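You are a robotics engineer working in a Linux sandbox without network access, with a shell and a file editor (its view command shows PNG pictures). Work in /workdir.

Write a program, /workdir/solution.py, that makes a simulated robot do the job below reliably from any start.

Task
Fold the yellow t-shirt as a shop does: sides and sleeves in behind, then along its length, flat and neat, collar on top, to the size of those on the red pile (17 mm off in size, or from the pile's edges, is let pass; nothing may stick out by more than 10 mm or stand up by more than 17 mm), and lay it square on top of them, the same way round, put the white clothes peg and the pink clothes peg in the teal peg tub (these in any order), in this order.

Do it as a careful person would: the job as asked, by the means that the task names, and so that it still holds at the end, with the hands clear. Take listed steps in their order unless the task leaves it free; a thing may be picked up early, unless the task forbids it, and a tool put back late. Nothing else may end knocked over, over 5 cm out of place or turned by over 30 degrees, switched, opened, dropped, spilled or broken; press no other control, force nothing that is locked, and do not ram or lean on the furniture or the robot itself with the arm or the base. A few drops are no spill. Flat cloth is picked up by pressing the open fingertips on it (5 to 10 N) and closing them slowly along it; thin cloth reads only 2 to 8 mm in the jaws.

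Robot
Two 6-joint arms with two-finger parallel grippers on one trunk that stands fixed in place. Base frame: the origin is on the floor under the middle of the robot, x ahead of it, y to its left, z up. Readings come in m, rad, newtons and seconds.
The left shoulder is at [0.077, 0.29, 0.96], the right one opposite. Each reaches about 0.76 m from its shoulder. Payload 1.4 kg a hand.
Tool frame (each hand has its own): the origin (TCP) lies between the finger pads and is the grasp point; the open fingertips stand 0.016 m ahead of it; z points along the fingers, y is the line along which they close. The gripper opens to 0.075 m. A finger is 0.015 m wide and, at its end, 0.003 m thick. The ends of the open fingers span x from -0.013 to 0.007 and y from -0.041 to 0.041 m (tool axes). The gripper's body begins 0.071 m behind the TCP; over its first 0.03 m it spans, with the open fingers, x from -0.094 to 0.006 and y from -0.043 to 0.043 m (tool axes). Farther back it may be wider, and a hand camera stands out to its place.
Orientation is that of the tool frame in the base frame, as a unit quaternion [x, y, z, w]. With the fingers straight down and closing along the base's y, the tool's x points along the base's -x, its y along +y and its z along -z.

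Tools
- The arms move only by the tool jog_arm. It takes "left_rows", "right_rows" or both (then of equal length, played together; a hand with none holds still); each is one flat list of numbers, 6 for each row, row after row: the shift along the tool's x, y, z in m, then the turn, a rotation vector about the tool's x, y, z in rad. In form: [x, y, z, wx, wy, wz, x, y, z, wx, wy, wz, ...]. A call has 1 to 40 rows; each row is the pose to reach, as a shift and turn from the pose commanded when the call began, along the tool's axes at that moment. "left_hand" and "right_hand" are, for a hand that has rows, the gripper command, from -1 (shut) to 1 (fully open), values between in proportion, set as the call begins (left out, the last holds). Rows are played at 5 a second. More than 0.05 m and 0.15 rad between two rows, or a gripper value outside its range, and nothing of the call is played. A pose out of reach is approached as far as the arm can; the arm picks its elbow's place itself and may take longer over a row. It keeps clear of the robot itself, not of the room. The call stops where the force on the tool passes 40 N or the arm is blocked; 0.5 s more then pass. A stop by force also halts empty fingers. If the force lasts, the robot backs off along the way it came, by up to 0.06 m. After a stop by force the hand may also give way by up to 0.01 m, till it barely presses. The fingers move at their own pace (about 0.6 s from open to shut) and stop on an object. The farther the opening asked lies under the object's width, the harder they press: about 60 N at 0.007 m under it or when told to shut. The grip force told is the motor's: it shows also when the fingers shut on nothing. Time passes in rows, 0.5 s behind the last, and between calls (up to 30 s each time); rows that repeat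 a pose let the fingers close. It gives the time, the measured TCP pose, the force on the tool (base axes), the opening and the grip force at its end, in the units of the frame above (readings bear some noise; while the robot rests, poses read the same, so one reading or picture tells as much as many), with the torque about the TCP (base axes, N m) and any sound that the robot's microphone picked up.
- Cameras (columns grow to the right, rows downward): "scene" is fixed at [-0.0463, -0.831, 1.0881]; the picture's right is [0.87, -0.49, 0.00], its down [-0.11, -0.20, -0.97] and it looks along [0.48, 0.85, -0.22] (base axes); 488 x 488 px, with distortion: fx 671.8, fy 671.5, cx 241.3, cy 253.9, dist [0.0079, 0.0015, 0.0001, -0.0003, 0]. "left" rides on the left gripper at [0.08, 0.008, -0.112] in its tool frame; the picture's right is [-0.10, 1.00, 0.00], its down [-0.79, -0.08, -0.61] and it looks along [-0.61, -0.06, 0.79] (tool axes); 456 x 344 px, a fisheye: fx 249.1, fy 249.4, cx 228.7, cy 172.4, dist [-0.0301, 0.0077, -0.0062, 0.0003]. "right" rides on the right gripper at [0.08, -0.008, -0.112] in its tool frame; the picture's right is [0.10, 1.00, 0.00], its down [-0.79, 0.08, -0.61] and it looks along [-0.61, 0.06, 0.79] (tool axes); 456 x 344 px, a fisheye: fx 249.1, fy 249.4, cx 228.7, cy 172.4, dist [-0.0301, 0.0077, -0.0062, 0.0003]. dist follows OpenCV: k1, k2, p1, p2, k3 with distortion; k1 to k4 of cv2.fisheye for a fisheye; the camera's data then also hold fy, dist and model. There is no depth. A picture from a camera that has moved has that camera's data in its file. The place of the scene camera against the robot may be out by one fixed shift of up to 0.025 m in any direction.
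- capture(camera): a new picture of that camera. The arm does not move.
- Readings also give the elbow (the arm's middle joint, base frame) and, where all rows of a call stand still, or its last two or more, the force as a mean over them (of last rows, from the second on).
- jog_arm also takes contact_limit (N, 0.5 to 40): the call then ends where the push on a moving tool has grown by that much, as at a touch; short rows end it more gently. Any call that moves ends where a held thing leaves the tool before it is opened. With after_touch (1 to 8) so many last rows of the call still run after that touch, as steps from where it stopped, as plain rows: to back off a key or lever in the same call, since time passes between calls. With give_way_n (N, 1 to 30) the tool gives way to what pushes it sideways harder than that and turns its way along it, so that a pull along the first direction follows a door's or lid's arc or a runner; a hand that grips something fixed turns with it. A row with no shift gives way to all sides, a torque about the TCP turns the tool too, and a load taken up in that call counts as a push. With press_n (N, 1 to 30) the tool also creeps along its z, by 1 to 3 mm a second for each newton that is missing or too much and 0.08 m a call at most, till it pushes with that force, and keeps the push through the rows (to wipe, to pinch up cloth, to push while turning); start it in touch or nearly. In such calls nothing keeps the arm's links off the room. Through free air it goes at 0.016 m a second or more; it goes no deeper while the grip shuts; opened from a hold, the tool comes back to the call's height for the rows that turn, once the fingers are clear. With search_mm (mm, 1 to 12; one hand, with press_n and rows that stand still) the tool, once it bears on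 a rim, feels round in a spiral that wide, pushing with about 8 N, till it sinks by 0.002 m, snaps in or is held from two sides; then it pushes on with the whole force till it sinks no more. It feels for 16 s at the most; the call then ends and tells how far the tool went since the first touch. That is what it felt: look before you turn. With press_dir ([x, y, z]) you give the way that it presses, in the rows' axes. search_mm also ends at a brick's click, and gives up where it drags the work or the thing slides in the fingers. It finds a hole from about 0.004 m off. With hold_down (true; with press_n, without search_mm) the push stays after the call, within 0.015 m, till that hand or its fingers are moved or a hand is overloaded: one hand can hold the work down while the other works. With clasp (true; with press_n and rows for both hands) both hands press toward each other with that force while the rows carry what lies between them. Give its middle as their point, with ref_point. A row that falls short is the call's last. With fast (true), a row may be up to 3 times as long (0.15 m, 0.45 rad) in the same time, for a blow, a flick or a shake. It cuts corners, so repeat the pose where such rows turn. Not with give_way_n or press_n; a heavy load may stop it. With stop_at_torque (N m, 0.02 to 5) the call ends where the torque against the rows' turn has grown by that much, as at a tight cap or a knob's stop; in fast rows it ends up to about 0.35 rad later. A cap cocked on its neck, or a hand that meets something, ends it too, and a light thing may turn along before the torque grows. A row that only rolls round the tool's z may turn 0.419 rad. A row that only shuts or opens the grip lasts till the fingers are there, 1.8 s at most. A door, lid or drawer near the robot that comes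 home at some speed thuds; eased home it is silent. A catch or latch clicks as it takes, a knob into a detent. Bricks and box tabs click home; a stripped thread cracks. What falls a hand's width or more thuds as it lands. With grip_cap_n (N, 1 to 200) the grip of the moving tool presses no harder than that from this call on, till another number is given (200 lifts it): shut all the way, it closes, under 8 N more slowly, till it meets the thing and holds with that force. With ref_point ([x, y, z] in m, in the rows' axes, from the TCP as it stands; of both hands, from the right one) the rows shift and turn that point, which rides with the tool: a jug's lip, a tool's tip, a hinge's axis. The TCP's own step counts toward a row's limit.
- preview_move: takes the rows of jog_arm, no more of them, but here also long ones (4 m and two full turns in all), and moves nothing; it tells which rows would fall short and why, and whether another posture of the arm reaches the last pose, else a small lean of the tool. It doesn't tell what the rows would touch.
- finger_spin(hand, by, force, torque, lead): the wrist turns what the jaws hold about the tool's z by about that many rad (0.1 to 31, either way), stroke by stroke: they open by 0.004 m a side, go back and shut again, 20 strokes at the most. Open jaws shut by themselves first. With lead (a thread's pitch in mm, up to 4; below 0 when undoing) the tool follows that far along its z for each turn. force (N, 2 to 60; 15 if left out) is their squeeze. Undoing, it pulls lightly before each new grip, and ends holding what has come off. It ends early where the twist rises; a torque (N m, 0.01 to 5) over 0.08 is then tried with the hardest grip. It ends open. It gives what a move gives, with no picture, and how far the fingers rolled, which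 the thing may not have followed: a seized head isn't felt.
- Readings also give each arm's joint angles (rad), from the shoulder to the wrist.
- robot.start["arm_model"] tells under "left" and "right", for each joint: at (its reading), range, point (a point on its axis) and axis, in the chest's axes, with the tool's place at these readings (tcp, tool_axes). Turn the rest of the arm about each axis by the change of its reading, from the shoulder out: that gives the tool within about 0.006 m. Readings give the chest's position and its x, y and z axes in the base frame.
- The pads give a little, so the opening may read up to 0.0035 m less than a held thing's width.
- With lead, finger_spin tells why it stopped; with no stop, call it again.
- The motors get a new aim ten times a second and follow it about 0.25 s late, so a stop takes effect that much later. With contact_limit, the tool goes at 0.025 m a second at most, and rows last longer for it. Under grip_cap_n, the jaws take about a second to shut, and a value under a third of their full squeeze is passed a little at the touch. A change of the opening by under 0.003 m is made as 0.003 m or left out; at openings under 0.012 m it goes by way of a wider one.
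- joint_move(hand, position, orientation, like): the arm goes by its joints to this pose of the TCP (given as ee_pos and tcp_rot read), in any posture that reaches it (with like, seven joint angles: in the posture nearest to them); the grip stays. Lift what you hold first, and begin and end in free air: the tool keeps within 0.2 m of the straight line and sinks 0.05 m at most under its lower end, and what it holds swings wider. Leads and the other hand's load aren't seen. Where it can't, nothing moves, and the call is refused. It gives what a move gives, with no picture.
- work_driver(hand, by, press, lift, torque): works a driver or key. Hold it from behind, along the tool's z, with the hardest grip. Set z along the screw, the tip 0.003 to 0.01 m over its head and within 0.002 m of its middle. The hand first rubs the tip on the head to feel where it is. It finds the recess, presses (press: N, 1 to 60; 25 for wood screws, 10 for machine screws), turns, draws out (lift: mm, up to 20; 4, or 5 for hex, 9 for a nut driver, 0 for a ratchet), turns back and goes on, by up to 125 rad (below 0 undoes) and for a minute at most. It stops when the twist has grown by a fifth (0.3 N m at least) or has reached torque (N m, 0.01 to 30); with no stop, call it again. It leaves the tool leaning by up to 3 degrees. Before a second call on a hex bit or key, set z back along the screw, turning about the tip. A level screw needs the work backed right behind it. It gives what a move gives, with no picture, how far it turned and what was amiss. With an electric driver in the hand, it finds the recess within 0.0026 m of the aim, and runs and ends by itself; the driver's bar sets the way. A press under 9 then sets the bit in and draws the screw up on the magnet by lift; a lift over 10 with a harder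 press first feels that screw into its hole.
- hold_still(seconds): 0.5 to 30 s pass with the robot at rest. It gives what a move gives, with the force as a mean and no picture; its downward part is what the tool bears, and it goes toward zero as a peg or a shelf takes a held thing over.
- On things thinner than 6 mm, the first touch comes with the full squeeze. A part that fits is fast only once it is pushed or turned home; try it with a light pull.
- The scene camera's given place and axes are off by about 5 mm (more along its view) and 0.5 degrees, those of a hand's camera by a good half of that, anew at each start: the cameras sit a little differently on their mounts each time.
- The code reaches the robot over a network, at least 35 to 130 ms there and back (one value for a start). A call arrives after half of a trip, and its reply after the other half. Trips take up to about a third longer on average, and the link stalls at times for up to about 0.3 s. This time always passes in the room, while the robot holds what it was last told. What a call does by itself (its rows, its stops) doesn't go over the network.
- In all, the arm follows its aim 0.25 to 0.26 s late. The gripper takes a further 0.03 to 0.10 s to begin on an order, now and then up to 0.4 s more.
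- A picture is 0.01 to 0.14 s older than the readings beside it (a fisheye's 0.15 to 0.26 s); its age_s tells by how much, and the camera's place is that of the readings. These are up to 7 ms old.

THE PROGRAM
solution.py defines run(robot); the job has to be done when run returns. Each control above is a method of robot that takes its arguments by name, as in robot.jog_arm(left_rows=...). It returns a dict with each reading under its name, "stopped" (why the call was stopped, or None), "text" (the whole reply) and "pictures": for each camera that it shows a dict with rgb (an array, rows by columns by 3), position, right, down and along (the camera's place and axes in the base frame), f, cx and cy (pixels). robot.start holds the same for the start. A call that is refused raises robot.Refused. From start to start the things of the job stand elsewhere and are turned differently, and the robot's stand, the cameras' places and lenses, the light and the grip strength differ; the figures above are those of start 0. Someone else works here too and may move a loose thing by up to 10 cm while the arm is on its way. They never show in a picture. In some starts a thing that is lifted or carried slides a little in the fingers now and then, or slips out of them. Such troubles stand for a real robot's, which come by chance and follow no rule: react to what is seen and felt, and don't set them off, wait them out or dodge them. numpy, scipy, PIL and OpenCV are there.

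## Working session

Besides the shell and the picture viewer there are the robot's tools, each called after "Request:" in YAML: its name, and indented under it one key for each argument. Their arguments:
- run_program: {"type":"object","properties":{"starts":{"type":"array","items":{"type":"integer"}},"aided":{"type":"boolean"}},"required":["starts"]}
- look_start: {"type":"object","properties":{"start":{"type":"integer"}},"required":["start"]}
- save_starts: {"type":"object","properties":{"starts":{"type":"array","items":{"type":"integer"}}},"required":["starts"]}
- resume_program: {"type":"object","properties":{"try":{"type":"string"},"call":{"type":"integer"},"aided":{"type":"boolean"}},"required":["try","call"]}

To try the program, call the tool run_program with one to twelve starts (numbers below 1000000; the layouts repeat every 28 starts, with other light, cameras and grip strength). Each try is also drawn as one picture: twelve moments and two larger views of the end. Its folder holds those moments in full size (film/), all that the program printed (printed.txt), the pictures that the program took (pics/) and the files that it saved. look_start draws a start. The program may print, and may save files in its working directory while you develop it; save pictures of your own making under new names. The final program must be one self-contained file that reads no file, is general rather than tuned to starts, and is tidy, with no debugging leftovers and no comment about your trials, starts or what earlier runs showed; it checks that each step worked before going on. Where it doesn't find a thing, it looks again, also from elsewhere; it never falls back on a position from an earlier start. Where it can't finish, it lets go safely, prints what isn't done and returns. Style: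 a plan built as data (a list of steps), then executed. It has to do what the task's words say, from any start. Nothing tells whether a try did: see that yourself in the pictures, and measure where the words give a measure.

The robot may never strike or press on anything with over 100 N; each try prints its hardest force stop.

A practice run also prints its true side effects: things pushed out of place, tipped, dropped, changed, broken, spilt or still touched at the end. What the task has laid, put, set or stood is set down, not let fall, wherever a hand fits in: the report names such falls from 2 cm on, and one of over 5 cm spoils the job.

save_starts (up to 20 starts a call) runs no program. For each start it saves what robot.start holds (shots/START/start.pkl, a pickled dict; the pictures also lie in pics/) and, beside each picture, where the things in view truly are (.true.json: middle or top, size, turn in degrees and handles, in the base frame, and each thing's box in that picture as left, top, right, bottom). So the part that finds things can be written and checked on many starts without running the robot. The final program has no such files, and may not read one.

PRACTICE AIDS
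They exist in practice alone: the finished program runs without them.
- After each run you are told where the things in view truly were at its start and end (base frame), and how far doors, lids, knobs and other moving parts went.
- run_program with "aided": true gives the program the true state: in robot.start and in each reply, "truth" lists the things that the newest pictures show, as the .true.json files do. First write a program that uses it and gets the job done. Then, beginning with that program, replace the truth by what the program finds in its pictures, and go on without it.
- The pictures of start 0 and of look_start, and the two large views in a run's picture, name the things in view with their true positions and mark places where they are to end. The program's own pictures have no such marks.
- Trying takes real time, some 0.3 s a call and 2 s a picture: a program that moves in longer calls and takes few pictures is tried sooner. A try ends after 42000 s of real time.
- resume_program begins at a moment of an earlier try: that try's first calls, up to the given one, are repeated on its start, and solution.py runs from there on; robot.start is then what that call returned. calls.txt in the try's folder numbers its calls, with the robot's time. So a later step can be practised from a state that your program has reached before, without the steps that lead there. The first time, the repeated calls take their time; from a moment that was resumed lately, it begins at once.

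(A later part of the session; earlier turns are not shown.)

```bash
cd /workdir && ls src old | head -80 && wc -l src/*.py && cat src/m_*.py
```

```text
old:
src045
src046
src047
src048
src049
src050
src051
src052
src053
src054
src055
src056

src:
a_geometry.py
b_camera.py
c_motion.py
d_survey.py
e_planner.py
f_shapes.py
g_scene.py
h_hands.py
i_sight.py
j_spread.py
k_fold.py
l_stack.py
m_pegs.py
y_plan.py
   229 src/a_geometry.py
   141 src/b_camera.py
   195 src/c_motion.py
   186 src/d_survey.py
   206 src/e_planner.py
   127 src/f_shapes.py
   123 src/g_scene.py
   128 src/h_hands.py
   133 src/i_sight.py
   229 src/j_spread.py
   142 src/k_fold.py
   204 src/l_stack.py
   117 src/m_pegs.py
    57 src/y_plan.py
  2217 total
# ---------------------------------------------------------------- the pegs

PEG_GRASP = Grasp(0.045, 0.0, 0.006, 0.03)


class Pegs:
    """Moves the clothes pegs out of the shirt's way, and later into their tub."""

    def __init__(self, rig, scene, hands):
        self.rig, self.scene, self.hands = rig, scene, hands
        self.parked = dict.fromkeys(PEGS, False)

    def ways(self, arm, peg, place, turn, height):
        """The way of a peg to this place, no higher than the things between require."""
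        swing = arm.bearing(place) - arm.bearing(peg.centre)
        places = np.linspace(peg.centre, place, 12)
        closings = peg.turn + np.pi / 2 + np.linspace(0, swing + wrap(turn - peg.turn - swing, np.pi), len(places))
        heights = 0.025 + np.max([np.interp(block.gap(places), (0.045, 0.1), (block.top - TABLE, 0))
                                  for block in self.scene.blocks()], 0)
        stops = [(peg.centre, 0.0, closings[0], 0.06), *zip(places, heights, closings, np.linspace(0.3, 0.15, len(places))),
                 (place, height, closings[-1], 0.1)]
        return ways_through({arm: [station(*stop, tilt=0.4) for stop in stops]}, np.r_[0.02, [0.03] * 11, 0.013])

    def shift(self, name, options, may_lower=lambda view: True):
        """Takes the peg along the first of the ways that can be followed; True if it was set down at its end."""
        hands = self.hands
        course = hands.plan(options, PEG_GRASP, name)
        if course is None:
            raise Trouble(f"the {name} is out of reach")
        if not hands.take(course):
            return False
        arm, places = course.arms[0], course.ways[0].places
        overhead = np.flatnonzero(norm(places[:, :2] - places[-1, :2]) < 0.001)[0]
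        arrived = hands.follow(course, overhead) and may_lower(self.rig.snap(arm)) and hands.follow(course)
        if not arrived and arm.width > HOLDS_CLOTH:
            hands.advance(course, HOLD_ROW)
        self.scene.survey.places[name] = arm.pose()[0][:2]
        hands.let_go([arm], PEG_GRASP.release)
        return arrived

    def intrusion(self, places):
        """How far these places lie within the part of the table that the shirt needs."""
        along = left_of(heading(self.scene.survey.table[0]))
        return (places - self.scene.pile.origin) @ along

    def parking(self, name, peg):
        """Ways to free spots beside the pile or the tub."""
        scene = self.scene
        spots = scene.spots(0.01, np.arange(0, np.pi, 0.2))
        spots = spots[(self.intrusion(spots.origin) < 0.2) & (scene.survey.margin(spots.origin) > 0.03)]
        rim = ((-0.04, 0), (0.04, 0), (0, -0.035), (0, 0.035), (0, 0), *itertools.product((-0.03, 0.03), (-0.015, 0.015)))
        room = np.min([scene.room(spots(x, y), name) for x, y in rim], 0)
        cost = worry(-self.intrusion(spots.origin), 0.04) + worry(room - 0.012, 0.008)
        for arm in self.rig.by_distance(scene.things["tub"].centre):
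            reach = arm.spare_pinch(spots.origin, spots.turn + np.pi / 2, 0.0)
            costs = np.where((room > 0.004) & (reach > 0), cost + worry(reach - 0.02, 0.01), np.inf)
            for _ in range(4):
                if np.isfinite(costs).any():
                    spot = spots[costs.argmin()]
                    costs[(norm(spots.origin - spot.origin) < 0.03) & (abs(spots.turn - spot.turn) < 0.7)] = np.inf
                    yield self.ways(arm, peg, spot.origin, spot.turn, 0.002)

    def park(self, name):
        for _ in range(5):
            peg = self.scene.locate(name)
            if self.intrusion(peg.centre) < (0.1 if self.parked[name] else 0.0):
                return
            self.parked[name] = self.shift(name, self.parking(name, peg))
        raise Trouble(f"the {name} could not be moved aside")

    def clear_away(self, *names):
        """Lays these pegs down where the shirt will not sweep over them."""
        for name in names:
            self.park(name)

    def strays(self, sight):
        """The pegs that are seen beside the shirt, and not where they were."""
        things, margin = self.scene.things, self.scene.survey.margin
        return [name for name, seen in sight.pegs.items() if 150 < np.sum(
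            (np.minimum(things[name].gap(seen), margin(seen)) > 0.015) & (self.scene.gap(seen, *SIZES) > 0.03))]

    def contents(self, tub):
        """Where in the tub the pegs that it holds are seen."""
        grid = Grid(tub.centre, 0.07, 0.001)
        view = next(self.rig.look_round(self.rig.by_distance(tub.centre)[0], disc(tub.centre, 0.07), 1))
        colours, places = Colours(rectify(view, grid, 0.015)[0]), grid.all_places()
        found = {name: places[colours.in_tub[name] & (tub.gap(places) < -0.004)] for name in PEGS}
        return {name: seen.mean(0) for name, seen in found.items() if len(seen) > 150}

    def into_tub(self, peg, tub, contents):
        """Ways into the emptier half of the tub, the deepest first."""
        inside = Frame(tub.centre, tub.turn)
        half = inside(0.0, -np.copysign(0.01, sum(inside.local(place)[1] for place in contents.values())))
        for height in (0.01, 0.02, 0.035, 0.05):
            for arm in self.rig.by_distance(tub.centre):
                nearer = inside(np.clip(inside.local(arm.base[:2]), [-0.012, -0.008], [0.012, 0.008]))
                for place in (half, nearer):
                    yield self.ways(arm, peg, place, tub.turn, height)

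    def tub_is_below(self, view):
        tub = self.scene.things["tub"]
        around = on_plane(disc(tub.centre, 0.06), 0.03)
        at = np.clip(view.pixels(around[tub.gap(around[:, :2]) < 0]), 0, [455, 343]).astype(int)[:, ::-1]
        seen = clear_pixels(view.arm.side, False)[tuple(at.T)]
        return seen.sum() < 8 or Colours(view.image()).table[tuple(at[seen].T)].mean() < 0.3

    def put_in_tub(self, name):
        for _ in range(6):
            tub = self.scene.locate("tub")
            contents = self.contents(tub)
            if name in contents:
                del self.scene.things[name]
                return
            self.shift(name, self.into_tub(self.scene.locate(name), tub, contents), self.tub_is_below)
        raise Trouble(f"the {name} could not be put into the tub")
```

```bash
cd /workdir && cat src/y_*.py && cat dev/build.sh && cat dev/long.py && cat dev/ed.py
```

```text
# ---------------------------------------------------------------- the plan

MOST_FRESH_STARTS, MOST_MISSES = 30, 2


class Step:
    """One step of the plan. If it fails, the plan goes on from the step named `otherwise`, or ends."""

    def __init__(self, name, action, *arguments, otherwise=None):
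        self.name, self.action, self.arguments, self.otherwise = name, action, arguments, otherwise


def make_plan(rig):
    scene = Scene(rig)
    hands, eyes = Hands(rig, scene), Eyes(rig, scene)
    pegs = Pegs(rig, scene, hands)
    spreader = Spreader(rig, scene, hands, eyes, pegs)
    folder = Folder(rig, scene, hands, eyes, spreader)
    stacker, inspector = Stacker(rig, scene, hands, eyes, folder), Inspector(rig, scene, folder)
    find, spread = "find the things", "spread the shirt"
    return [Step(find, scene.explore, otherwise=find),
            Step("move the pegs out of the way", pegs.clear_away, *PEGS, otherwise=spread),
            Step(spread, spreader.spread, otherwise=spread),
            Step("fold in the first side", folder.fold_first_side, otherwise=spread),
            Step("fold in the second side", folder.fold_second_side, otherwise=spread),
            Step("fold in the second sleeve", folder.fold_second_sleeve, otherwise=spread),
            Step("fold it along its length", folder.fold_length, otherwise=spread),
            Step("lay it on the pile", stacker.stack, otherwise=spread),
            Step("see that it lies neat on the pile", inspector.inspect, otherwise=spread),
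            *(Step(f"put the {peg} in the tub", pegs.put_in_tub, peg) for peg in PEGS)]


def execute(plan, rig):
    """Does the steps in their order; gives those that are not done."""
    names, index, fresh_starts, misses = [step.name for step in plan], 0, 0, 0
    while index < len(plan):
        step = plan[index]
        try:
            step.action(*step.arguments)
            index, misses = index + 1, 0
        except (Trouble, ValueError, TypeError, IndexError) as trouble:
            print(f"{step.name}: {trouble}")
            if isinstance(trouble, Miss) and misses < MOST_MISSES:
                misses += 1
            elif step.otherwise and fresh_starts < MOST_FRESH_STARTS and rig.time < PATIENCE:
                index, fresh_starts, misses = names.index(step.otherwise), fresh_starts + 1, 0
            else:
                break
    return names[index:]


def run(robot):
    rig = Rig(robot)
    left_undone = execute(make_plan(rig), rig)
    for arm in rig.arms:
        rig.rest(arm)
    print("Not done: " + ", ".join(left_undone) if left_undone else "Done.")
#!/bin/bash
# usage: build.sh extra files ; smoke-tests up to the first robot call
cd /workdir; cat src/[a-y]_*.py dev/hooks.py "$@" > solution.py; mkdir -p /tmp/sm_start0; cd /tmp/sm_start0
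python3 - <<'P'
import runpy,pickle
class R:
    start=pickle.load(open('/workdir/shots/0/start.pkl','rb')); Refused=KeyError
    def __getattr__(s,n): print('smoke ok',n); raise SystemExit
runpy.run_path('/workdir/solution.py')['run'](R())
print(open('log.txt').read()[-900:])
P
WALL = 4200; NEVER = True
def sub(p,*pairs):
    import glob
    p=glob.glob('/workdir/'+p+'*')[0]; s=open(p).read()
    for a,b in zip(pairs[::2],pairs[1::2]):
        if isinstance(a,tuple): i=s.index(a[0]); j=s.index(a[1],i) if a[1] else len(s); s=s[:i]+b+s[j:]
        else:
            assert a in s,(p,a); s=s.replace(a,b)
    open(p,'w').write(s)
```

```bash
cd /workdir && cat src/g_*.py src/j_*.py
```

```text
# ---------------------------------------------------------------- the things on the table

PEGS = ("white peg", "pink peg")
SIZES = {"white peg": (0.07, 0.021, 0.016), "pink peg": (0.07, 0.021, 0.016), "tub": (0.11, 0.075, 0.04)}
FOLDED, PILE_HEIGHT = np.array([0.189, 0.229]), 0.042


def long_axis(outline):
    m = cv2.moments(np.float32(outline) * 1000)
    return np.arctan2(2 * m["mu11"], m["mu20"] - m["mu02"]) / 2


def shared_outline(views, grid, height, colour):
    """The outline, at this height, of what has the colour in every view that sees it."""
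    mask, seen = True, False
    for view in views:
        image, quality = rectify(view, grid, height)
        mask, seen = mask & (colour(Colours(image)) | (quality <= 0)), seen | (quality > 0)
    mask = ndimage.binary_opening(mask & seen, iterations=2)
    if mask.sum() * grid.cell**2 < 0.002:
        raise Trouble("a thing is not where it was seen before")
    return Outline(mask, grid)


class Scene:
    """Where the things lie, and where the table is free."""

    def __init__(self, rig):
        self.rig, self.survey = rig, Survey(rig)
        self.things = {}
        self.pile = self.shirt = None
        self.shirt_views = []

    def explore(self):
        self.survey = Survey(self.rig)
        self.survey.run()
        self.map_table()
        self.find_pile()
        for name in SIZES:
            self.locate(name)

    def map_table(self):
        """Finds the shirt, and beyond it where the table's other things begin."""
        grid = Grid((0.45, 0.25), 0.75, 0.01)
        places = grid.all_places()[self.survey.margin(grid.all_places()) > 0.03]
        counts = np.zeros((len(places), 3))
        for view in self.survey.views:
            colours = Colours(view.image())
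            masks = np.dstack([view.clear(), colours.table, colours.shirt]) & view.clear()[..., None]
            at = np.clip(view.pixels(on_plane(places, 0.0)), 0, [455, 343]).astype(int)
            counts += masks[at[:, 1], at[:, 0]]
        seen, bare, yellow = counts.T
        shirt = (yellow > 0.5 * seen) & (yellow > 3)
        if not shirt.any():
            raise Trouble("the yellow shirt is not in sight")
        table = Frame(np.median(places[shirt], axis=0), self.survey.table[0])
        self.shirt = disc(table.origin, 0.17)
        along = table.local(places)[:, 1]
        taken = np.sort(np.r_[along[(bare < 0.3 * seen) & (along > 0.3) & (places[:, 0] > 0.22)], [0.7] * 9])
        self.things["others"] = Block(table(0.0, taken[8] + 0.49), table.turn, (1.0, 0.5), TABLE + 0.3)
        for arm, columns in self.rig.outlooks.items():
            clear = (self.things["others"].gap(bodies(arm.base, columns[0])[3]) - BALLS).min(1) > 0.02
            self.rig.outlooks[arm] = [column[clear] for column in columns]

    def find_pile(self):
        place = self.survey.places["pile"]
        for arm in self.rig.by_distance(place):
            views = self.rig.look_round(arm, disc(place, 0.17), 3)
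            outline = shared_outline(views, Grid(place, 0.2, 0.001), 0.025, lambda colours: colours.things["pile"])
            collar = outline.find(COLLAR)[0]
            if outline.agreement(COLLAR, collar, 0.003) > 0.75:
                self.pile = Frame(Packet(outline, collar.turn).frame.origin, collar.turn)
                self.things["pile"] = Block(self.pile.origin, collar.turn, FOLDED / 2, TABLE + PILE_HEIGHT)
                return
        raise Trouble("the collar of the red pile is not to be seen")

    def sightings(self, name, place):
        for radius in (0.07, 0.3):
            for arm in self.rig.by_distance(place):
                for view in self.rig.look_round(arm, disc(place, radius), 3):
                    for outline in find_landmark(view, Colours(view.image()), name, 0.6):
                        if self.on_table(centroid(outline)) and self.things["pile"].gap(centroid(outline)) > 0.008:
                            yield outline

    def locate(self, name):
        """Looks for a peg or the tub, first where it last was, till it is seen from close by."""
        for _ in range(4):
            last = self.survey.places[name]
            outline = next(self.sightings(name, last), None)
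            if outline is None:
                break
            place = self.survey.places[name] = centroid(outline)
            if norm(place - last) < 0.03:
                size = np.array(SIZES[name])
                self.things[name] = Block(place, long_axis(outline), size[:2] / 2, TABLE + size[2])
                return self.things[name]
        raise Trouble(f"the {name} is not to be seen")

    def on_table(self, places):
        return (self.survey.margin(places) > -0.02) & (self.things["others"].gap(places) > -0.02)

    def level(self, places):
        """The height of what lies under all of these places, or None at the pile's edge."""
        gaps = self.things["pile"].gap(np.array(places))
        return 0.0 if gaps.min() > 0.012 else PILE_HEIGHT if gaps.max() < -0.012 else None

    def blocks(self, *but):
        return [block for name, block in self.things.items() if name not in but]

    def gap(self, places, *but):
        return np.min([block.gap(places) for block in self.blocks(*but) + TRUNK[:1]], 0)

    def room(self, places, *but):
        """How far these places are from the table's edges, the robot and the things."""
        return np.minimum(self.survey.margin(places), self.gap(places, *but))

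    def spots(self, step, turns):
        """Frames all over the table."""
        places = Grid((0.45, 0.1), 0.65, step).all_places().reshape(-1, 2)
        places = places[self.on_table(places)]
        return Frame(np.repeat(places, len(turns), 0), np.tile(turns, len(places)))


# ---------------------------------------------------------------- spreading the shirt

ALONG, OVERRUN, CAST, MOST_LAYS = np.pi / 2, 0.035, 0.12, 24


class Lay:
    """A way to hang the shirt up and draw it out over the table, along the x of a frame.

    In that frame, `held` tells what each hand holds and `cloth` what the shirt covers in the end. The steps that follow
    need `pinches` (hand, place, closing, twist), `reaches` (hand, place) and `room` (places). The hands end at `height`.
    A shirt that hangs `by_side` is cast outward as the sleeve lands, and the left hand lags till the hem has landed too.
    """

    def __init__(self, held, cloth, height, pinches, reaches=(), room=(), by_side=False):
        self.hands = {side: np.subtract(place, (OVERRUN, 0.0)) for side, place in held.items()}
        self.pinches, self.reaches, self.room, self.touchdown = pinches, reaches, room, np.subtract(min(cloth), (0.08, 0.0))
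        self.height, self.by_side, self.rim = height, by_side, Line(cloth + cloth[:1], 0.045)
        self.cloth = np.r_[cloth, self.rim.points, [np.mean(cloth, 0)]]
        self.depth = np.mean([place[0] for place in held.values()]) - min(cloth)[0]
        self.travel = np.array([self.depth + 0.05, 0.0])

    def frames(self, scene, arms):
        """The best places on the table for it, best first. Where room is short, the cloth may touch the pile."""
        spots, pile = scene.spots(0.0125, np.arange(0, 2 * np.pi, 0.08)), scene.things["pile"]
        cost = np.zeros(len(spots.turn))
        for place in self.cloth:
            cost = np.maximum(cost, worry(scene.room(spots(place), "pile") - 0.025, 0.008))
            spots, cost = spots[cost < 12], cost[cost < 12]
        cost += 5 * np.sqrt(worry(np.min([pile.gap(spots(place)) for place in self.cloth], 0) - 0.02, 0.008))
        cost += np.minimum(worry(scene.room(spots(self.touchdown))), 10)
        cost += worry(np.min([scene.things["tub"].gap(spots(place)) for place in (*self.cloth, self.touchdown)], 0) - 0.06)
        cost += sum(worry(scene.room(spots(place)), 0.01) for place in self.room)
        for side, place in self.reaches:
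            cost += worry(arms[side].spare_reach(spots(place), 0.03) - 0.03, 0.04) + worry(TRUNK[0].gap(spots(place)) - 0.08)
        for side, end in self.hands.items():
            cost += worry(arms[side].spare_reach(spots(end), 0.0) - 0.03, 0.01) + worry(scene.gap(spots(end)) - 0.05, 0.012)
            cost += worry(arms[side].spare_reach(spots(end - self.travel), self.depth) - 0.02)
            wrist, far = spots(end) + 0.12 * unit(arms[side].base[:2] - spots(end)), arms[side].distance(spots(end))
            cost += worry(scene.gap(wrist)) * np.clip((far - 0.55) / 0.2, 0, 1)
            cost += worry(np.maximum(0.67 - far, TRUNK[0].gap(spots(end)) - 0.11), 0.006)
            for place in (spots(end), spots(end - self.travel)):
                cost += worry(TRUNK[0].gap(place) - 0.07) + worry(scene.things["others"].gap(place) - 0.06)
        for side, place, closing, twist in self.pinches:
            cost += worry(arms[side].spare_pinch(spots(place), spots.turn + closing, twist) - 0.01, 0.012)
            cost += worry(scene.gap(spots(place)) - 0.045, 0.012) + worry(pile.gap(spots(place)) - 0.02, 0.004)
        if len(self.hands) == 2:
            gap = spots(self.hands["left"]) - spots(self.hands["right"])
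            cost += worry(gap[:, 1] - 0.1)
        for _ in range(5 if len(cost) else 0):
            frame = spots[cost.argmin()]
            cost[(norm(spots.origin - frame.origin) < 0.03) & (abs(wrap(spots.turn - frame.turn)) < 0.13)] = np.inf
            yield frame

    def ways(self, grips, frame, level, middle):
        """Up from this `level`, where the shirt has its `middle`, then down and along the table."""
        taken = np.array([grip.place for grip in grips.values()])
        ends = np.array([frame(self.hands[arm.side]) for arm in grips])
        starts = ends - self.travel @ frame.axes
        for i, arm in enumerate(grips):
            starts += arm.within_reach(starts[i], self.depth + 0.03) - starts[i]
        turn = wrap(angle_of(ends[0] - ends[-1]) - angle_of(taken[0] - taken[-1]))
        turned_over = (middle - taken.mean(0)) @ heading(frame.turn - turn) > 0
        top, twist, stations = starts.mean(0) + CAST * self.by_side * frame.across, 0.4 if len(grips) == 2 else 9.0, {}
        for (arm, grip), start, end in zip(grips.items(), starts, ends):
            offsets = grip.place - taken.mean(0), rot_z(-turn)[:2, :2] @ (start - starts.mean(0))
            rows = [station(grip.place, level + height, grip.closing, grip.twist) for height in (-0.003, 0.05)]
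            for share, height in ((0.25, 0.65 * self.depth), (0.6, self.depth + 0.03), (1.0, self.depth + 0.035)):
                place = (1 - share) * taken.mean(0) + share * top
                place += rot_z(share * turn)[:2, :2] @ ((1 - share) * offsets[0] + share * offsets[1])
                rows.append(station(place, height, grip.closing + share * turn, twist))
            most_lag = (0.06 if turned_over else 0.15) * (self.by_side and arm.side == "left")
            lag = np.clip(arm.spare_reach(start + 0.14 * frame.across, self.depth - 0.13) - 0.015, 0, most_lag)
            laying = [(start, self.depth + 0.015), (start + (0.04 - 0.3 * lag) * frame.across, self.depth - 0.03),
                      (start + (0.14 - lag, 1.3 * lag**2) @ frame.axes, self.depth - 0.13), (end - 0.11 * frame.across, 0.065),
                      (end - 0.04 * frame.across, 0.016 + self.height), (end, self.height)]
            stations[arm] = rows + [station(place, height, grip.closing + turn, twist) for place, height in laying]
        return ways_through(stations, np.array([25, 48, 48, 48, 48, 40, 40, 40, 22, 11]) / 1000)


def one_hand_lay(side, toward="right"):
    cloth = [(0.0, 0.0), (-0.15, 0.04), (-0.3, 0.08), (-0.45, 0.08), (-0.51, 0.0), (-0.45, -0.08), (-0.3, -0.08),
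             (-0.15, -0.04)]
    other = "left" if toward == "right" else "right"
    return Lay({side: (0.02, 0.0)}, cloth, 0.015,
               [(toward, (-0.02, 0.0), 0.0, 1.0)] + [(other, (-0.47, y), 0.0, 0.7) for y in (-0.06, 0.06)])


def heap_lay(side):
    cloth = [(0.05, -0.1), (0.05, 0.1), (-0.3, 0.13), (-0.3, -0.13)]
    return Lay({side: (0.02, 0.0)}, cloth, 0.015, [("left", (-0.3, 0.0), 0.0, 1.0)])


def diagonal_lay(span):
    cloth = [(0.0, 0.0), (-0.13, 0.02), (-0.22, 0.07), (-0.28, 0.15), (-0.3, 0.25), (-0.295, 0.38), (0.0, span)]
    return Lay({"right": (0.02, 0.0), "left": (0.02, span)}, cloth, 0.035,
               [("right", (-0.28, 0.23), 0.0, 0.7), ("right", (-0.14, 0.03), 1.0, 0.7), ("left", (0.0, span), 0.0, 2.0),
                ("left", (-0.29, 0.37), 0.0, 2.0)])


def hem_lay(span):
    cloth = [(0.0, HALF_BODY), (-0.31, 0.2), (-0.43, 0.07), (-0.43, -0.07), (-0.31, -0.2), (0.0, -HALF_BODY)]
    return Lay({"right": (0.02, span / 2), "left": (0.02, -span / 2)}, cloth, 0.012,
               [("right", (-0.37, 0.13), 0.0, 0.4), ("left", (-0.02, 0.14), 0.8, 0.8)])


def side_lay(shoulder, hem, edge, *needs):
    cloth = [(edge, 0.4), (0.05, 0.437), (-0.125, 0.437), (-0.24, 0.311), (-0.159, 0.0), (edge, 0.0)]
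    return Lay({"right": shoulder, "left": hem}, cloth, 0.012, *needs, by_side=True)


FOLD_LINE, HEM_FLAP = 0.112, 0.039
BEFORE_FOLDING = ([("right", (-FOLD_LINE, 0.39), ALONG, 0.4), ("left", (HEM_FLAP - HALF_BODY, 0.02), ALONG, 0.4)], [],
                  [(-FOLD_LINE, 0.475)])


def folding_lay(span):
    return side_lay((0.112, span + 0.016), (0.102, 0.016), 0.095,
                    [("left", (-0.226, 0.313), 0.6, 0.5), ("left", (-0.147, 0.014), 0.0, 0.9),
                     ("right", (0.08, 0.38), 0.9, 0.4)], [("right", (0.08, y)) for y in (0.14, 0.62)],
                    [(0.11, 0.42), *((-0.11, y) for y in (0.1, 0.2, 0.3, 0.4)), (-0.16, 0.48)])


def taut(hem, shoulder):
    """How far apart the hands keep these grips so that the cloth between them hangs smooth."""
    return max(norm(shoulder.place - hem.place), 0.35) + 0.02


class Spreader:
    """Hangs the shirt up and lays it out, again and again, till it lies flat and face up."""

    def __init__(self, rig, scene, hands, eyes, pegs):
        self.rig, self.scene, self.hands, self.eyes, self.pegs = rig, scene, hands, eyes, pegs
        self.done, self.missed, self.shunned, self.laid, self.strip = [None], [], [], None, None

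    def hang(self, grips, lay, grasp=PINCH):
        """Does one lay; False if the arms cannot reach, or have missed the cloth there twice."""
        spot = np.mean([grip.place for grip in grips.values()], 0)
        if sum(norm(spot - missed) < 0.025 for missed in self.missed) > 1:
            return False
        grips = {arm: grip.suited_to(arm) for arm, grip in grips.items()}
        level = self.scene.level([grip.place - out * heading(grip.closing) for grip in grips.values()
                                  for out in (0.0, grasp.opening)])
        if level is None or min(arm.spare_pinch(grip.place, 0.0, 2.0) for arm, grip in grips.items()) < -0.05:
            return False
        frames = lay.frames(self.scene, {arm.side: arm for arm in self.rig.arms})
        for frame in sorted(frames, key=lambda spot: sum(norm(spot.origin - other.origin) < 0.02 for other in self.shunned if other)):
            course = self.hands.plan([lay.ways(grips, frame, level, self.scene.shirt.mean(0))], grasp)
            if course:
                if not self.hands.take(course):
                    self.missed.append(spot)
                    raise Miss("the fingers did not get hold of the shirt")
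                self.laid, self.missed = frame if self.hands.follow(course) else None, []
                self.hands.set_down(course)
                self.scene.shirt = frame(lay.rim.widened(0.04))
                return True
        return False

    def side_move(self, hem, shoulder):
        lay = side_lay((0.125, taut(hem, shoulder) + 0.016), (0.13, 0.016), 0.145, *BEFORE_FOLDING)
        return "side", {self.rig.right: shoulder, self.rig.left: hem}, lay

    def side_moves(self, sight, frame, hems):
        """Ways to take a side by its hem and its shoulder. Taking the side x < 0 turns the shirt over."""
        last, open_side = self.done[-1], sight.open_side()
        sides = (1, -1) if sight.face_up(frame) else (-1, 1)
        if last == "ends":
            sides = (sight.plainer_side(frame),)
        elif last == "side":
            sides = (-1,) if open_side else ()
        if open_side and sides[0] == -1:
            hem, shoulder = sight.line_grips(open_side, (0.122, 0.122))
            yield from (self.side_move(grip, shoulder) for grip in (sight.hem_grip(open_side[0], -1), hem) if grip)
        for (x, y), side in itertools.product(((0.13, 0.398), (0.165, 0.378), (0.105, 0.41)), sides):
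            if hems[side] and (sight.shows_shoulder(frame, side) or last == "hem"):
                yield self.side_move(hems[side], sight.grip_near(frame(side * x, y), 0.4))
        if self.strip:
            yield self.side_move(sight.grip_near(self.strip(-0.13, -0.04), 0.8), sight.grip_near(self.strip(-0.085, 0.42), 0.4))

    def middle_moves(self, sight):
        for arm, share in itertools.product(self.rig.by_distance(sight.outline.centre), (0.0, 0.4, 0.65, 0.8, 0.95)):
            place = (1 - share) * sight.outline.centre + share * sight.grip_near(arm.base[:2], 0.0).place
            closing = arm.bearing(place) + ALONG
            yield "middle", {arm: Grip(place + PINCH.scoop * heading(closing), closing, 0.6)}, heap_lay(arm.side)

    def moves(self, sight):
        """What could be done after the last lays, the most promising first: its name, the grips and the lay."""
        (left, right), last, frame = self.rig.arms, self.done[-1], sight.pose()
        known = sight.outline.area > 0.078 and sight.shows(WHOLE_SHIRT, frame) > 0.3
        hems = {side: sight.hem_grip(frame, side) if known else None for side in (1, -1)}
        if not known and self.scene.things["pile"].gap(sight.outline.centre) < 0:
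            yield from self.middle_moves(sight)
        if last != "twist" and not set(self.done[-6:]) <= {"side", "fold"}:
            yield from self.side_moves(sight, frame, hems)
        if all(hems.values()) and last != "hem" and sight.shows(CORNERS[1] + CORNERS[-1], frame) > 0.55:
            corners = sorted(hems.values(), key=lambda grip: grip.place @ (0.5, 1.0))
            yield "hem", dict(zip((right, left), corners)), hem_lay(norm(corners[0].place - corners[1].place) + 0.01)
        top = (0.0, 0.0) if last in ("end", "middle") else (2.0, 0.2) if last in ("ends", "hem") else (0.8, -0.3)
        lowest = sight.grip_far_from(sight.outline.centre if self.laid is None else self.laid(top))
        ends = sorted([lowest, sight.grip_far_from(lowest.place)], key=lambda grip: grip.place[1])
        span = norm(ends[0].place - ends[1].place)
        if last == "end" and span > 0.37:
            yield "ends", {right: ends[0], left: ends[1]}, diagonal_lay(span + 0.02)
        corner = last in ("ends", "hem") and hems[sight.plainer_side(frame)]
        if self.done[-6:] == ["end", "ends"] * 3 and self.done.count("ends") % 2:
            corner, lowest = None, sight.grip_beyond(lowest.place, *(self.laid or frame)([(0.0, 0.0), (0.0, 0.48)]))
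        for grip, toward in ((corner, "left"), (lowest, "left" if last in ("end", "ends", "middle") else "right")):
            yield from (("end", {arm: grip}, one_hand_lay(arm.side, toward)) for arm in self.rig.arms if grip)
        for arm in self.rig.arms:
            yield "end", {arm: sight.grip_near(arm.base[:2] + (0.35, 0.0), 1.0)}, one_hand_lay(arm.side)
        yield from self.middle_moves(sight)

    def spread(self):
        for _ in range(MOST_LAYS):
            sight = self.eyes.look()
            self.pegs.clear_away(*self.pegs.strays(sight))
            open_side = self.done[-1] == "side" and sight.open_side()
            if open_side and sight.face_up(open_side[1]):
                self.done.append("fold")
                return
            try:
                self.done.append(next(name for name, grips, lay in self.moves(sight) if self.hang(grips, lay)))
            except StopIteration:
                raise Trouble("the shirt is out of reach") from None
            except Miss:
                continue
            self.strip = None
        raise Trouble("the shirt could not be spread out")
```

```bash
cd /workdir && cat src/i_*.py && ls dev | tr '\n' ' '
```

```text
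# ---------------------------------------------------------------- seeing the shirt

FLANKS = {side: SLOPES[side] + SLEEVES[side] + SIDES[side] for side in (1, -1)}
CORNERS = {side: SIDES[side] + HEMS[side] for side in (1, -1)}
OPEN_SHOULDER = COLLAR + SLOPES[-1]
OPEN_HALF = COLLAR + FLANKS[-1] + HEMS[-1]
WHOLE_SHIRT = BODY + SLEEVES[1] + SLEEVES[-1]
PINCH_DEPTH, HEM_DEPTH = 0.027, 0.033


class Grip:
    """Where the inner finger stands on the cloth, the direction in which the outer one closes, and its leeway."""

    def __init__(self, place, closing, twist):
        self.place, self.closing, self.twist = place, closing, twist

    def suited_to(self, arm):
        """The grip crossing the rim as obliquely as this arm needs to reach it."""
        swivel = min(np.linspace(-0.9, 0.9, 13), key=lambda turn: abs(turn) - 40 * min(
            arm.spare_pinch(self.place, self.closing + turn, self.twist) + 0.01, 0))
        inward = PINCH_DEPTH * heading(self.closing)
        return Grip(self.place + (np.cos(swivel) - 1) * inward + np.sin(swivel) / 2 * left_of(inward),
                    self.closing + swivel, self.twist)


class Sight:
    """The shirt from above: its outline, where the print on its chest shows, and what is `seen` at all."""

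    def __init__(self, outline, colours, seen):
        self.outline, self.seen = outline, seen
        inside = ndimage.binary_erosion(outline.mask, iterations=4)
        self.print = outline.grid.all_places()[ndimage.binary_opening(colours.print & inside)]
        near = seen & (ndimage.distance_transform_edt(outline.mask == 0) * outline.grid.cell < 0.05)
        self.pegs = {name: outline.grid.all_places()[ndimage.binary_opening(colours.things[name] & near)] for name in PEGS}

    def face_up(self, frame):
        return (norm(self.print - frame(0.0, 0.283)) < 0.08).sum() * self.outline.grid.cell**2 > 1.5e-4

    def pose(self):
        """The frame in which the flat shirt explains most of the outline."""
        patterns = (BODY, *FLANKS.values(), CORNERS[1] + CORNERS[-1])
        frames = [frame for pattern in patterns for frame in self.outline.find(pattern, 5)]
        return max(frames, key=lambda frame: self.shows(WHOLE_SHIRT, frame))

    def shows(self, pattern, frame):
        return self.outline.agreement(pattern, frame, 0.008)

    def edge_grip(self, index, twist, depth=PINCH_DEPTH):
        """A grip across the rim at one of its points."""
        points = self.outline.points
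        along = points[(index + 7) % len(points)] - points[index - 7]
        inward = left_of(unit(along))
        return Grip(points[index] + depth * inward, angle_of(inward), twist)

    def grip_near(self, place, twist):
        return self.edge_grip(norm(self.outline.points - place).argmin(), twist)

    def hem_grip(self, frame, side):
        """A grip at this corner of the hem; None if the rim has no corner thereabouts."""
        points = frame.local(self.outline.points) * [side, 1]
        off = norm(points - (HALF_BODY, 0.0))
        index = np.where(off < 0.16, points @ (0.7, -1.0), -np.inf).argmax()
        return self.edge_grip(index, 0.8) if off[index] < 0.12 else None

    def open_side(self):
        """The frames that go with the hem's corner and the shoulder on the side x < 0; None unless it lies smooth."""
        yokes = [self.outline.refine(OPEN_SHOULDER, frame, 0.008)
                 for pattern in (OPEN_SHOULDER + SLEEVES[-1], OPEN_HALF) for frame in self.outline.find(pattern, 5)]
        yoke = max(yokes, key=lambda frame: self.shows(OPEN_SHOULDER, frame) + 2 * self.shows(WHOLE_SHIRT, frame))
        for hem in self.outline.find(CORNERS[-1], 16):
            in_line = abs(wrap(hem.turn - yoke.turn)) < 0.4 and norm(hem(-0.11, 0.25) - yoke(-0.11, 0.25)) < 0.05
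            pleated = norm(hem(-HALF_BODY, 0.0) - yoke(-0.21, 0.343)) < 0.333
            if in_line and not pleated and min(self.shows(CORNERS[-1], hem), self.shows(OPEN_SHOULDER, yoke)) > 0.72:
                return hem, yoke
        return None

    def line_grips(self, frames, lines):
        """Grips at the hem and at the shoulder of the open side, so far from the shirt's middle."""
        for frame, line, sign, depth in zip(frames, lines, (1, -1), (HEM_DEPTH, PINCH_DEPTH)):
            points = frame.local(self.outline.points)
            edge = (sign * points[abs(points[:, 0] + line) < 0.003, 1]).min()
            yield Grip(frame(-line, sign * (edge + depth)), frame.turn + sign * np.pi / 2, 0.3)

    def plainer_side(self, frame):
        return max(FLANKS, key=lambda side: self.shows(FLANKS[side], frame))

    def shows_shoulder(self, frame, side):
        return norm(self.outline.points - frame(side * 0.13, 0.398)).min() < 0.035

    def grip_far_from(self, place):
        return self.edge_grip(norm(self.outline.points - place).argmax(), 0.7, 0.03)

    def grip_beyond(self, *corners):
        """A grip at the tip that stands out farthest from this polygon."""
        depths = [cv2.pointPolygonTest(np.float32(corners), point, True) for point in self.outline.points]
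        return self.edge_grip(np.argmin(depths), 0.7, 0.03)


class Eyes:
    """Looks for the shirt where it is expected, and farther afield till all of it is seen; views serve till a grasp."""

    def __init__(self, rig, scene):
        self.rig, self.scene = rig, scene

    def sight(self, views, centre, height):
        grid = Grid(centre, 0.45, 0.0015)
        image, seen = top_view(views, grid, height)
        colours, on_table = Colours(image), self.scene.on_table(grid.all_places())
        mask = ndimage.binary_opening((colours.shirt | colours.print) & seen & on_table, iterations=2)
        return Sight(Outline(mask, grid), colours, seen) if mask.sum() * grid.cell**2 > 0.004 else None

    def look(self, height=0.005):
        centre, views = self.scene.shirt.mean(0), self.scene.shirt_views
        places = np.vstack([centre + (self.scene.shirt[k::1 + k] - centre) * share
                            for k, share in enumerate((1.0, 0.75, 0.5, 0.25))])
        for turn in range(5):
            size = norm(places - places.mean(0)).max()
            if turn or not views:
                views += self.rig.look_at(self.rig.by_distance(places.mean(0))[0], places, 1 + min(int(size / 0.11), 3))
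            sight = self.sight(views, centre, height)
            if sight is None:
                places = self.scene.spots(0.07, [0.0]).origin
                continue
            outline, grid = sight.outline, sight.outline.grid
            whole = np.r_[outline.points, grid.all_places()[::10, ::10][outline.mask[::10, ::10] > 0]]
            cut = whole[~grid.sample(ndimage.binary_erosion(sight.seen, iterations=5), whole)]
            if not len(cut):
                self.scene.shirt = outline.widened(0.03)[::10]
                return sight
            places, centre = disc(cut[len(cut) // 2], 0.1), outline.centre
        raise Trouble("the yellow shirt is not to be seen")


K_050_start176.pkl K_050_start177.pkl K_050_start180.pkl K_050_start182.pkl K_050_start184.pkl K_050_start185.pkl K_050_start188.pkl K_050_start189.pkl K_050_start190.pkl K_050_start191.pkl K_050_start192.pkl K_050_start193.pkl K_052_start196.pkl K_052_start197.pkl K_052_start198.pkl K_052_start199.pkl K_052_start200.pkl K_052_start201.pkl K_052_start202.pkl K_052_start203.pkl K_052_start207.pkl K_052_start208.pkl K_052_start210.pkl K_052_start211.pkl K_054_start212.pkl K_054_start213.pkl K_054_start214.pkl K_054_start215.pkl K_054_start216.pkl K_054_start217.pkl K_054_start218.pkl K_054_start219.pkl K_054_start220.pkl K_054_start226.pkl K_054_start229.pkl K_054_start239.pkl K_055_start240.pkl K_055_start242.pkl K_055_start246.pkl K_055_start248.pkl K_055_start253.pkl K_055_start254.pkl K_055_start257.pkl K_055_start267.pkl K_055_start270.pkl K_055_start282.pkl K_055_start285.pkl K_055_start295.pkl K_056_start302.pkl K_056_start304.pkl K_056_start309.pkl K_056_start310.pkl K_056_start312.pkl K_056_start313.pkl K_056_start314.pkl K_056_start315.pkl K_056_start319.pkl K_056_start320.pkl K_056_start322.pkl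 K_056_start323.pkl after.py at.sh b.sh ba.py ba2.py build.sh cachehaul.py cal cal0.pkl cal13.pkl cal7.pkl cal9.pkl cam.py chain.py corner.py corners.py dry.py ds.py e1.py e2.py e3.py e4.py e5.py e6.py e7.py ed.py endgame.py ends.py endset.py endside.py feat.py first.py fit2.py fitclimb.py fitfilter.py fithaul.py flipplan.py flipplan_050.pkl flipplan_054.pkl flips.py folds.py geo.py grips.py hauls.py held.py holds.py hooks.py kin.py lay.py lays.py lean.py lean2.py len.py lenplan.py lever.py long.py mock.py mock2.py off.py oldhands.py opens.py overlay.py packs.py path.py pilemove.py pleat.py policy.py prof.py prof2.py queue.txt raw.py redout.py res.py retry.py roll.py rollplan.py rows.py scene seq.py sheet.py shots.py show.sh sleeves.py spans.py spyon.py spyshirt.py st.sh states.py steep.py stiff.py summ.py sv tips.py twist.py v.sh watch.py why.py x1.py x10.py x11.py x12.py x13.py x14.py x15.py x16.py x17.py x18.py x19.py x2.py x20.py x21.py x22.py x23.py x3.py x4.py x5.py x6.py x7.py x8.py x9.py xlib.py 
```

```bash
cd /workdir && grep -n "def worry" -A6 src/a_*.py && grep -n "def find_landmark" -B14 -A26 src/d_*.py && cat dev/off.py && cat dev/retry.py
```

```text
(no output)
```

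```bash
cd /workdir; grep -n "def worry" -A6 src/*.py; grep -n "def find_landmark" -B14 -A26 src/*.py | cut -d- -f3- ; cat dev/off.py ; cat dev/retry.py
```

```text
src/h_hands.py:8:def worry(margin, scale=0.02):
src/h_hands.py-9-    """A cost that is 1 with no margin left and fades as the margin grows."""
src/h_hands.py-10-    return np.logaddexp(0, -margin / scale)**2 / np.log(2)**2
src/h_hands.py-11-
src/h_hands.py-12-
src/h_hands.py-13-def station(place, height, closing, twist, lean=0.0, tilt=0.8):
src/h_hands.py-14-    return (*place, height, closing, twist, lean, tilt)
# ---------------------------------------------------------------- survey and calibration

# name: height of its middle, least and greatest area seen from above, share of table around it, weight
LANDMARKS = {"white peg": (0.0115, 4e-4, 3e-3, 0.7, 1.0), "pink peg": (0.0075, 4e-4, 3e-3, 0.7, 1.0),
             "tub": (0.023, 5e-3, 2.5e-2, 0.4, 0.5), "pile": (0.021, 3e-2, 8e-2, 0.4, 0.3)}


src/d_survey.py:8:def find_landmark(view, colours, name, strictness=1.0):
    """Outlines, on the table, of what this view shows whole that could be the thing; the largest first."""
    height, least, most, surround, _ = LANDMARKS[name]
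    mask = cv2.morphologyEx(colours.things[name].astype(np.uint8), cv2.MORPH_CLOSE, np.ones((5, 5)))
    for contour in sorted(cv2.findContours(mask, cv2.RETR_EXTERNAL, cv2.CHAIN_APPROX_NONE)[0], key=len, reverse=True):
        pixels = contour[:, 0]
        if len(pixels) < 25 or not view.clear()[pixels[:, 1], pixels[:, 0]].all():
            continue
        outline = cv2.convexHull(view.ground(pixels, height).astype(np.float32))[:, 0]
        if not least < cv2.contourArea(outline) < most or norm(outline.mean(0) - [0.5, 0.0]) > 0.7:
            continue
        body = cv2.fillConvexPoly(np.zeros_like(mask), cv2.convexHull(contour), 1)
        ring = cv2.dilate(body, np.ones((13, 13))) > cv2.dilate(body, np.ones((7, 7)))
        if colours.table[ring].mean() > surround * strictness:
            yield outline


def centroid(outline):
    m = cv2.moments(np.float32(outline) * 1000)
    return np.array([m["m10"], m["m01"]]) / m["m00"] / 1000


def find_table_edge(view, colours):
    """Pixels on the rim of the table."""
    labels, _ = ndimage.label(ndimage.binary_opening(colours.table, iterations=2))
    table = ((np.bincount(labels.ravel()) > 1500)[labels] & (labels > 0)).astype(np.uint8)
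    if not table.any():
# offline access to the sources and to saved looks
import glob,pickle,os,sys
exec(''.join(open(f).read() for f in sorted(glob.glob('/workdir/src/[a-y]_*.py'))))
def save(name, img): cv2.imwrite('/workdir/pics/'+name + '.png', np.clip(img[..., ::-1], 0, 255).astype(np.uint8))
_S=pickle.load(open('/workdir/shots/0/start.pkl','rb'))
ARMS={s:Arm(s,_S) for s in ('left','right')}
def views_of(look):
    out=[]
    for t in look['views']:
        v=View(ARMS[t[0]],t[1] if t[1].ndim==3 else cv2.imdecode(t[1],1)[...,::-1]); v.position,v.axes,v.shut=t[2:5]; out.append(v)
    return out
def looks(run): return pickle.load(open(glob.glob('/workdir/runs/'+run.rstrip('/')+'/looks.pkl')[0],'rb'))
def survey_of(n):
    D=pickle.load(open('/workdir/dev/sv/%d.pkl'%n,'rb'))
    for s,e in zip(('left','right'),D['errors']): ARMS[s]=Arm(s,D['start']); ARMS[s].error=e
    return D
def tile(ims,cols):
    ims=list(ims)
    while len(ims)%cols: ims.append(0*ims[0])
    return np.vstack([np.hstack(ims[i:i+cols]) for i in range(0,len(ims),cols)])
class _Robot: start=_S
_RIG=[]
def scene_of(n):
    if not _RIG: _RIG.append(Rig(_Robot))
    sc=Scene(_RIG[0]); D = pickle.load(open('/workdir/dev/scene/%d.pkl' % n, 'rb')); sc.rig.left.error, sc.rig.right.error = D['errors']; sc.survey.table, sc.survey.places, sc.shirt = D['table'], D['places'], disc(D['heap'], .17)
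    sc.pile = Frame(*D['pile']); sc.things = {k: Block(**b) for k, b in D['things'].items()}
    for a in sc.rig.arms: a.aim=a.rest_joints()
    return sc
def draw_scene(sc,g):
    P=g.all_places(); im=np.zeros(P.shape[:2]+(3,),np.uint8); im[sc.survey.margin(P)>0]=(60,80,110)
    for k,b in list(sc.things.items())+[('t',TRUNK[0])]: im[b.gap(P)<0]={'pile':(190,50,50),'tub':(0,150,130)}.get(k,(130,130,130))
    for a in sc.rig.arms: cv2.circle(im,tuple(g.pixels(a.base).astype(int)),int(.65/g.cell),(0,160,0))
    return im
def sight_at(look,h=None):
    g=Grid(look['c'],.4,.0015); im,seen=top_view(views_of(look),g,look['h'] if h is None else h); c=Colours(im); s=Sight(Outline(ndimage.binary_opening(c.shirt&seen,iterations=2),g),c,seen); s.im=im; s.g=g; return s
# retry.py A|M regex RUNS: what the present code would do in the recorded states
import sys; argv=sys.argv; sys.argv=argv[:1]
exec(open('/workdir/dev/mock.py').read().split("def to_packet")[0]); exec(open('/workdir/dev/states.py').read().split("if __name__")[0].split('\n',2)[2])
ims=[]
for r,s,parts,story in stories(argv[3:],argv[1]=='A'):
    Ls=None
    if s%28 in eval(os.environ.get('SKIP','()')): continue
    for k in range(len(parts)):
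        if re.search(argv[2]+'$',story[:k+1]):
            Ls=Ls or pickle.load(open(r+'/looks.pkl','rb')); sc=scene_of(s); rig=sc.rig; hands=Hands(rig,sc); eyes=Eyes(rig,sc); A=sight_at(Ls[k])
            class P: clear_away=lambda *a:0; strays=lambda *a:[]
            sp=Spreader(rig,sc,hands,eyes,P); fo=Folder(rig,sc,hands,eyes,sp); sp.done+=[p.split()[1] for p in parts[:k+1]]
            m=re.findall(r'lay (\[.*\]) (\S+)',parts[k-1]); sp.laid=Frame(eval(m[-1][0]),float(m[-1][1])) if m else None
            _h=sp.hang; got=[]
            def hang(g,l,*a):
                if _h(g,l,*a): got.append((g,l)); return True
            def look(*a):
                if got: raise KeyError
                return A
            sp.hang=hang; eyes.look=look; LOG.clear(); t=''
            try: sp.spread(); fo.fold_first_side()
            except KeyError: pass
            except Trouble as e: t=str(e)[-8:]
            print(s,k+1,story[k:k+2],'->',sp.done[-1],t,fr(sp.laid) if got else '',len(LOG),LOG[0][:50] if len(LOG)>1 else '',flush=True)
            im=pic(Ls[k],200,'','%d/%d %s %s'%(s,k+1,sp.done[-1],t))
            if got:
                for g in got[0][0].values(): cv2.circle(im,tuple(pic.g.pixels(g.place).astype(int)),3,(0,0,255),-1)
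                cv2.polylines(im,[pic.g.pixels(sp.laid(got[0][1].rim.points)).astype(np.int32)],True,(255,255,255))
            ims.append(im)
save('tmp',tile(ims,9))
```

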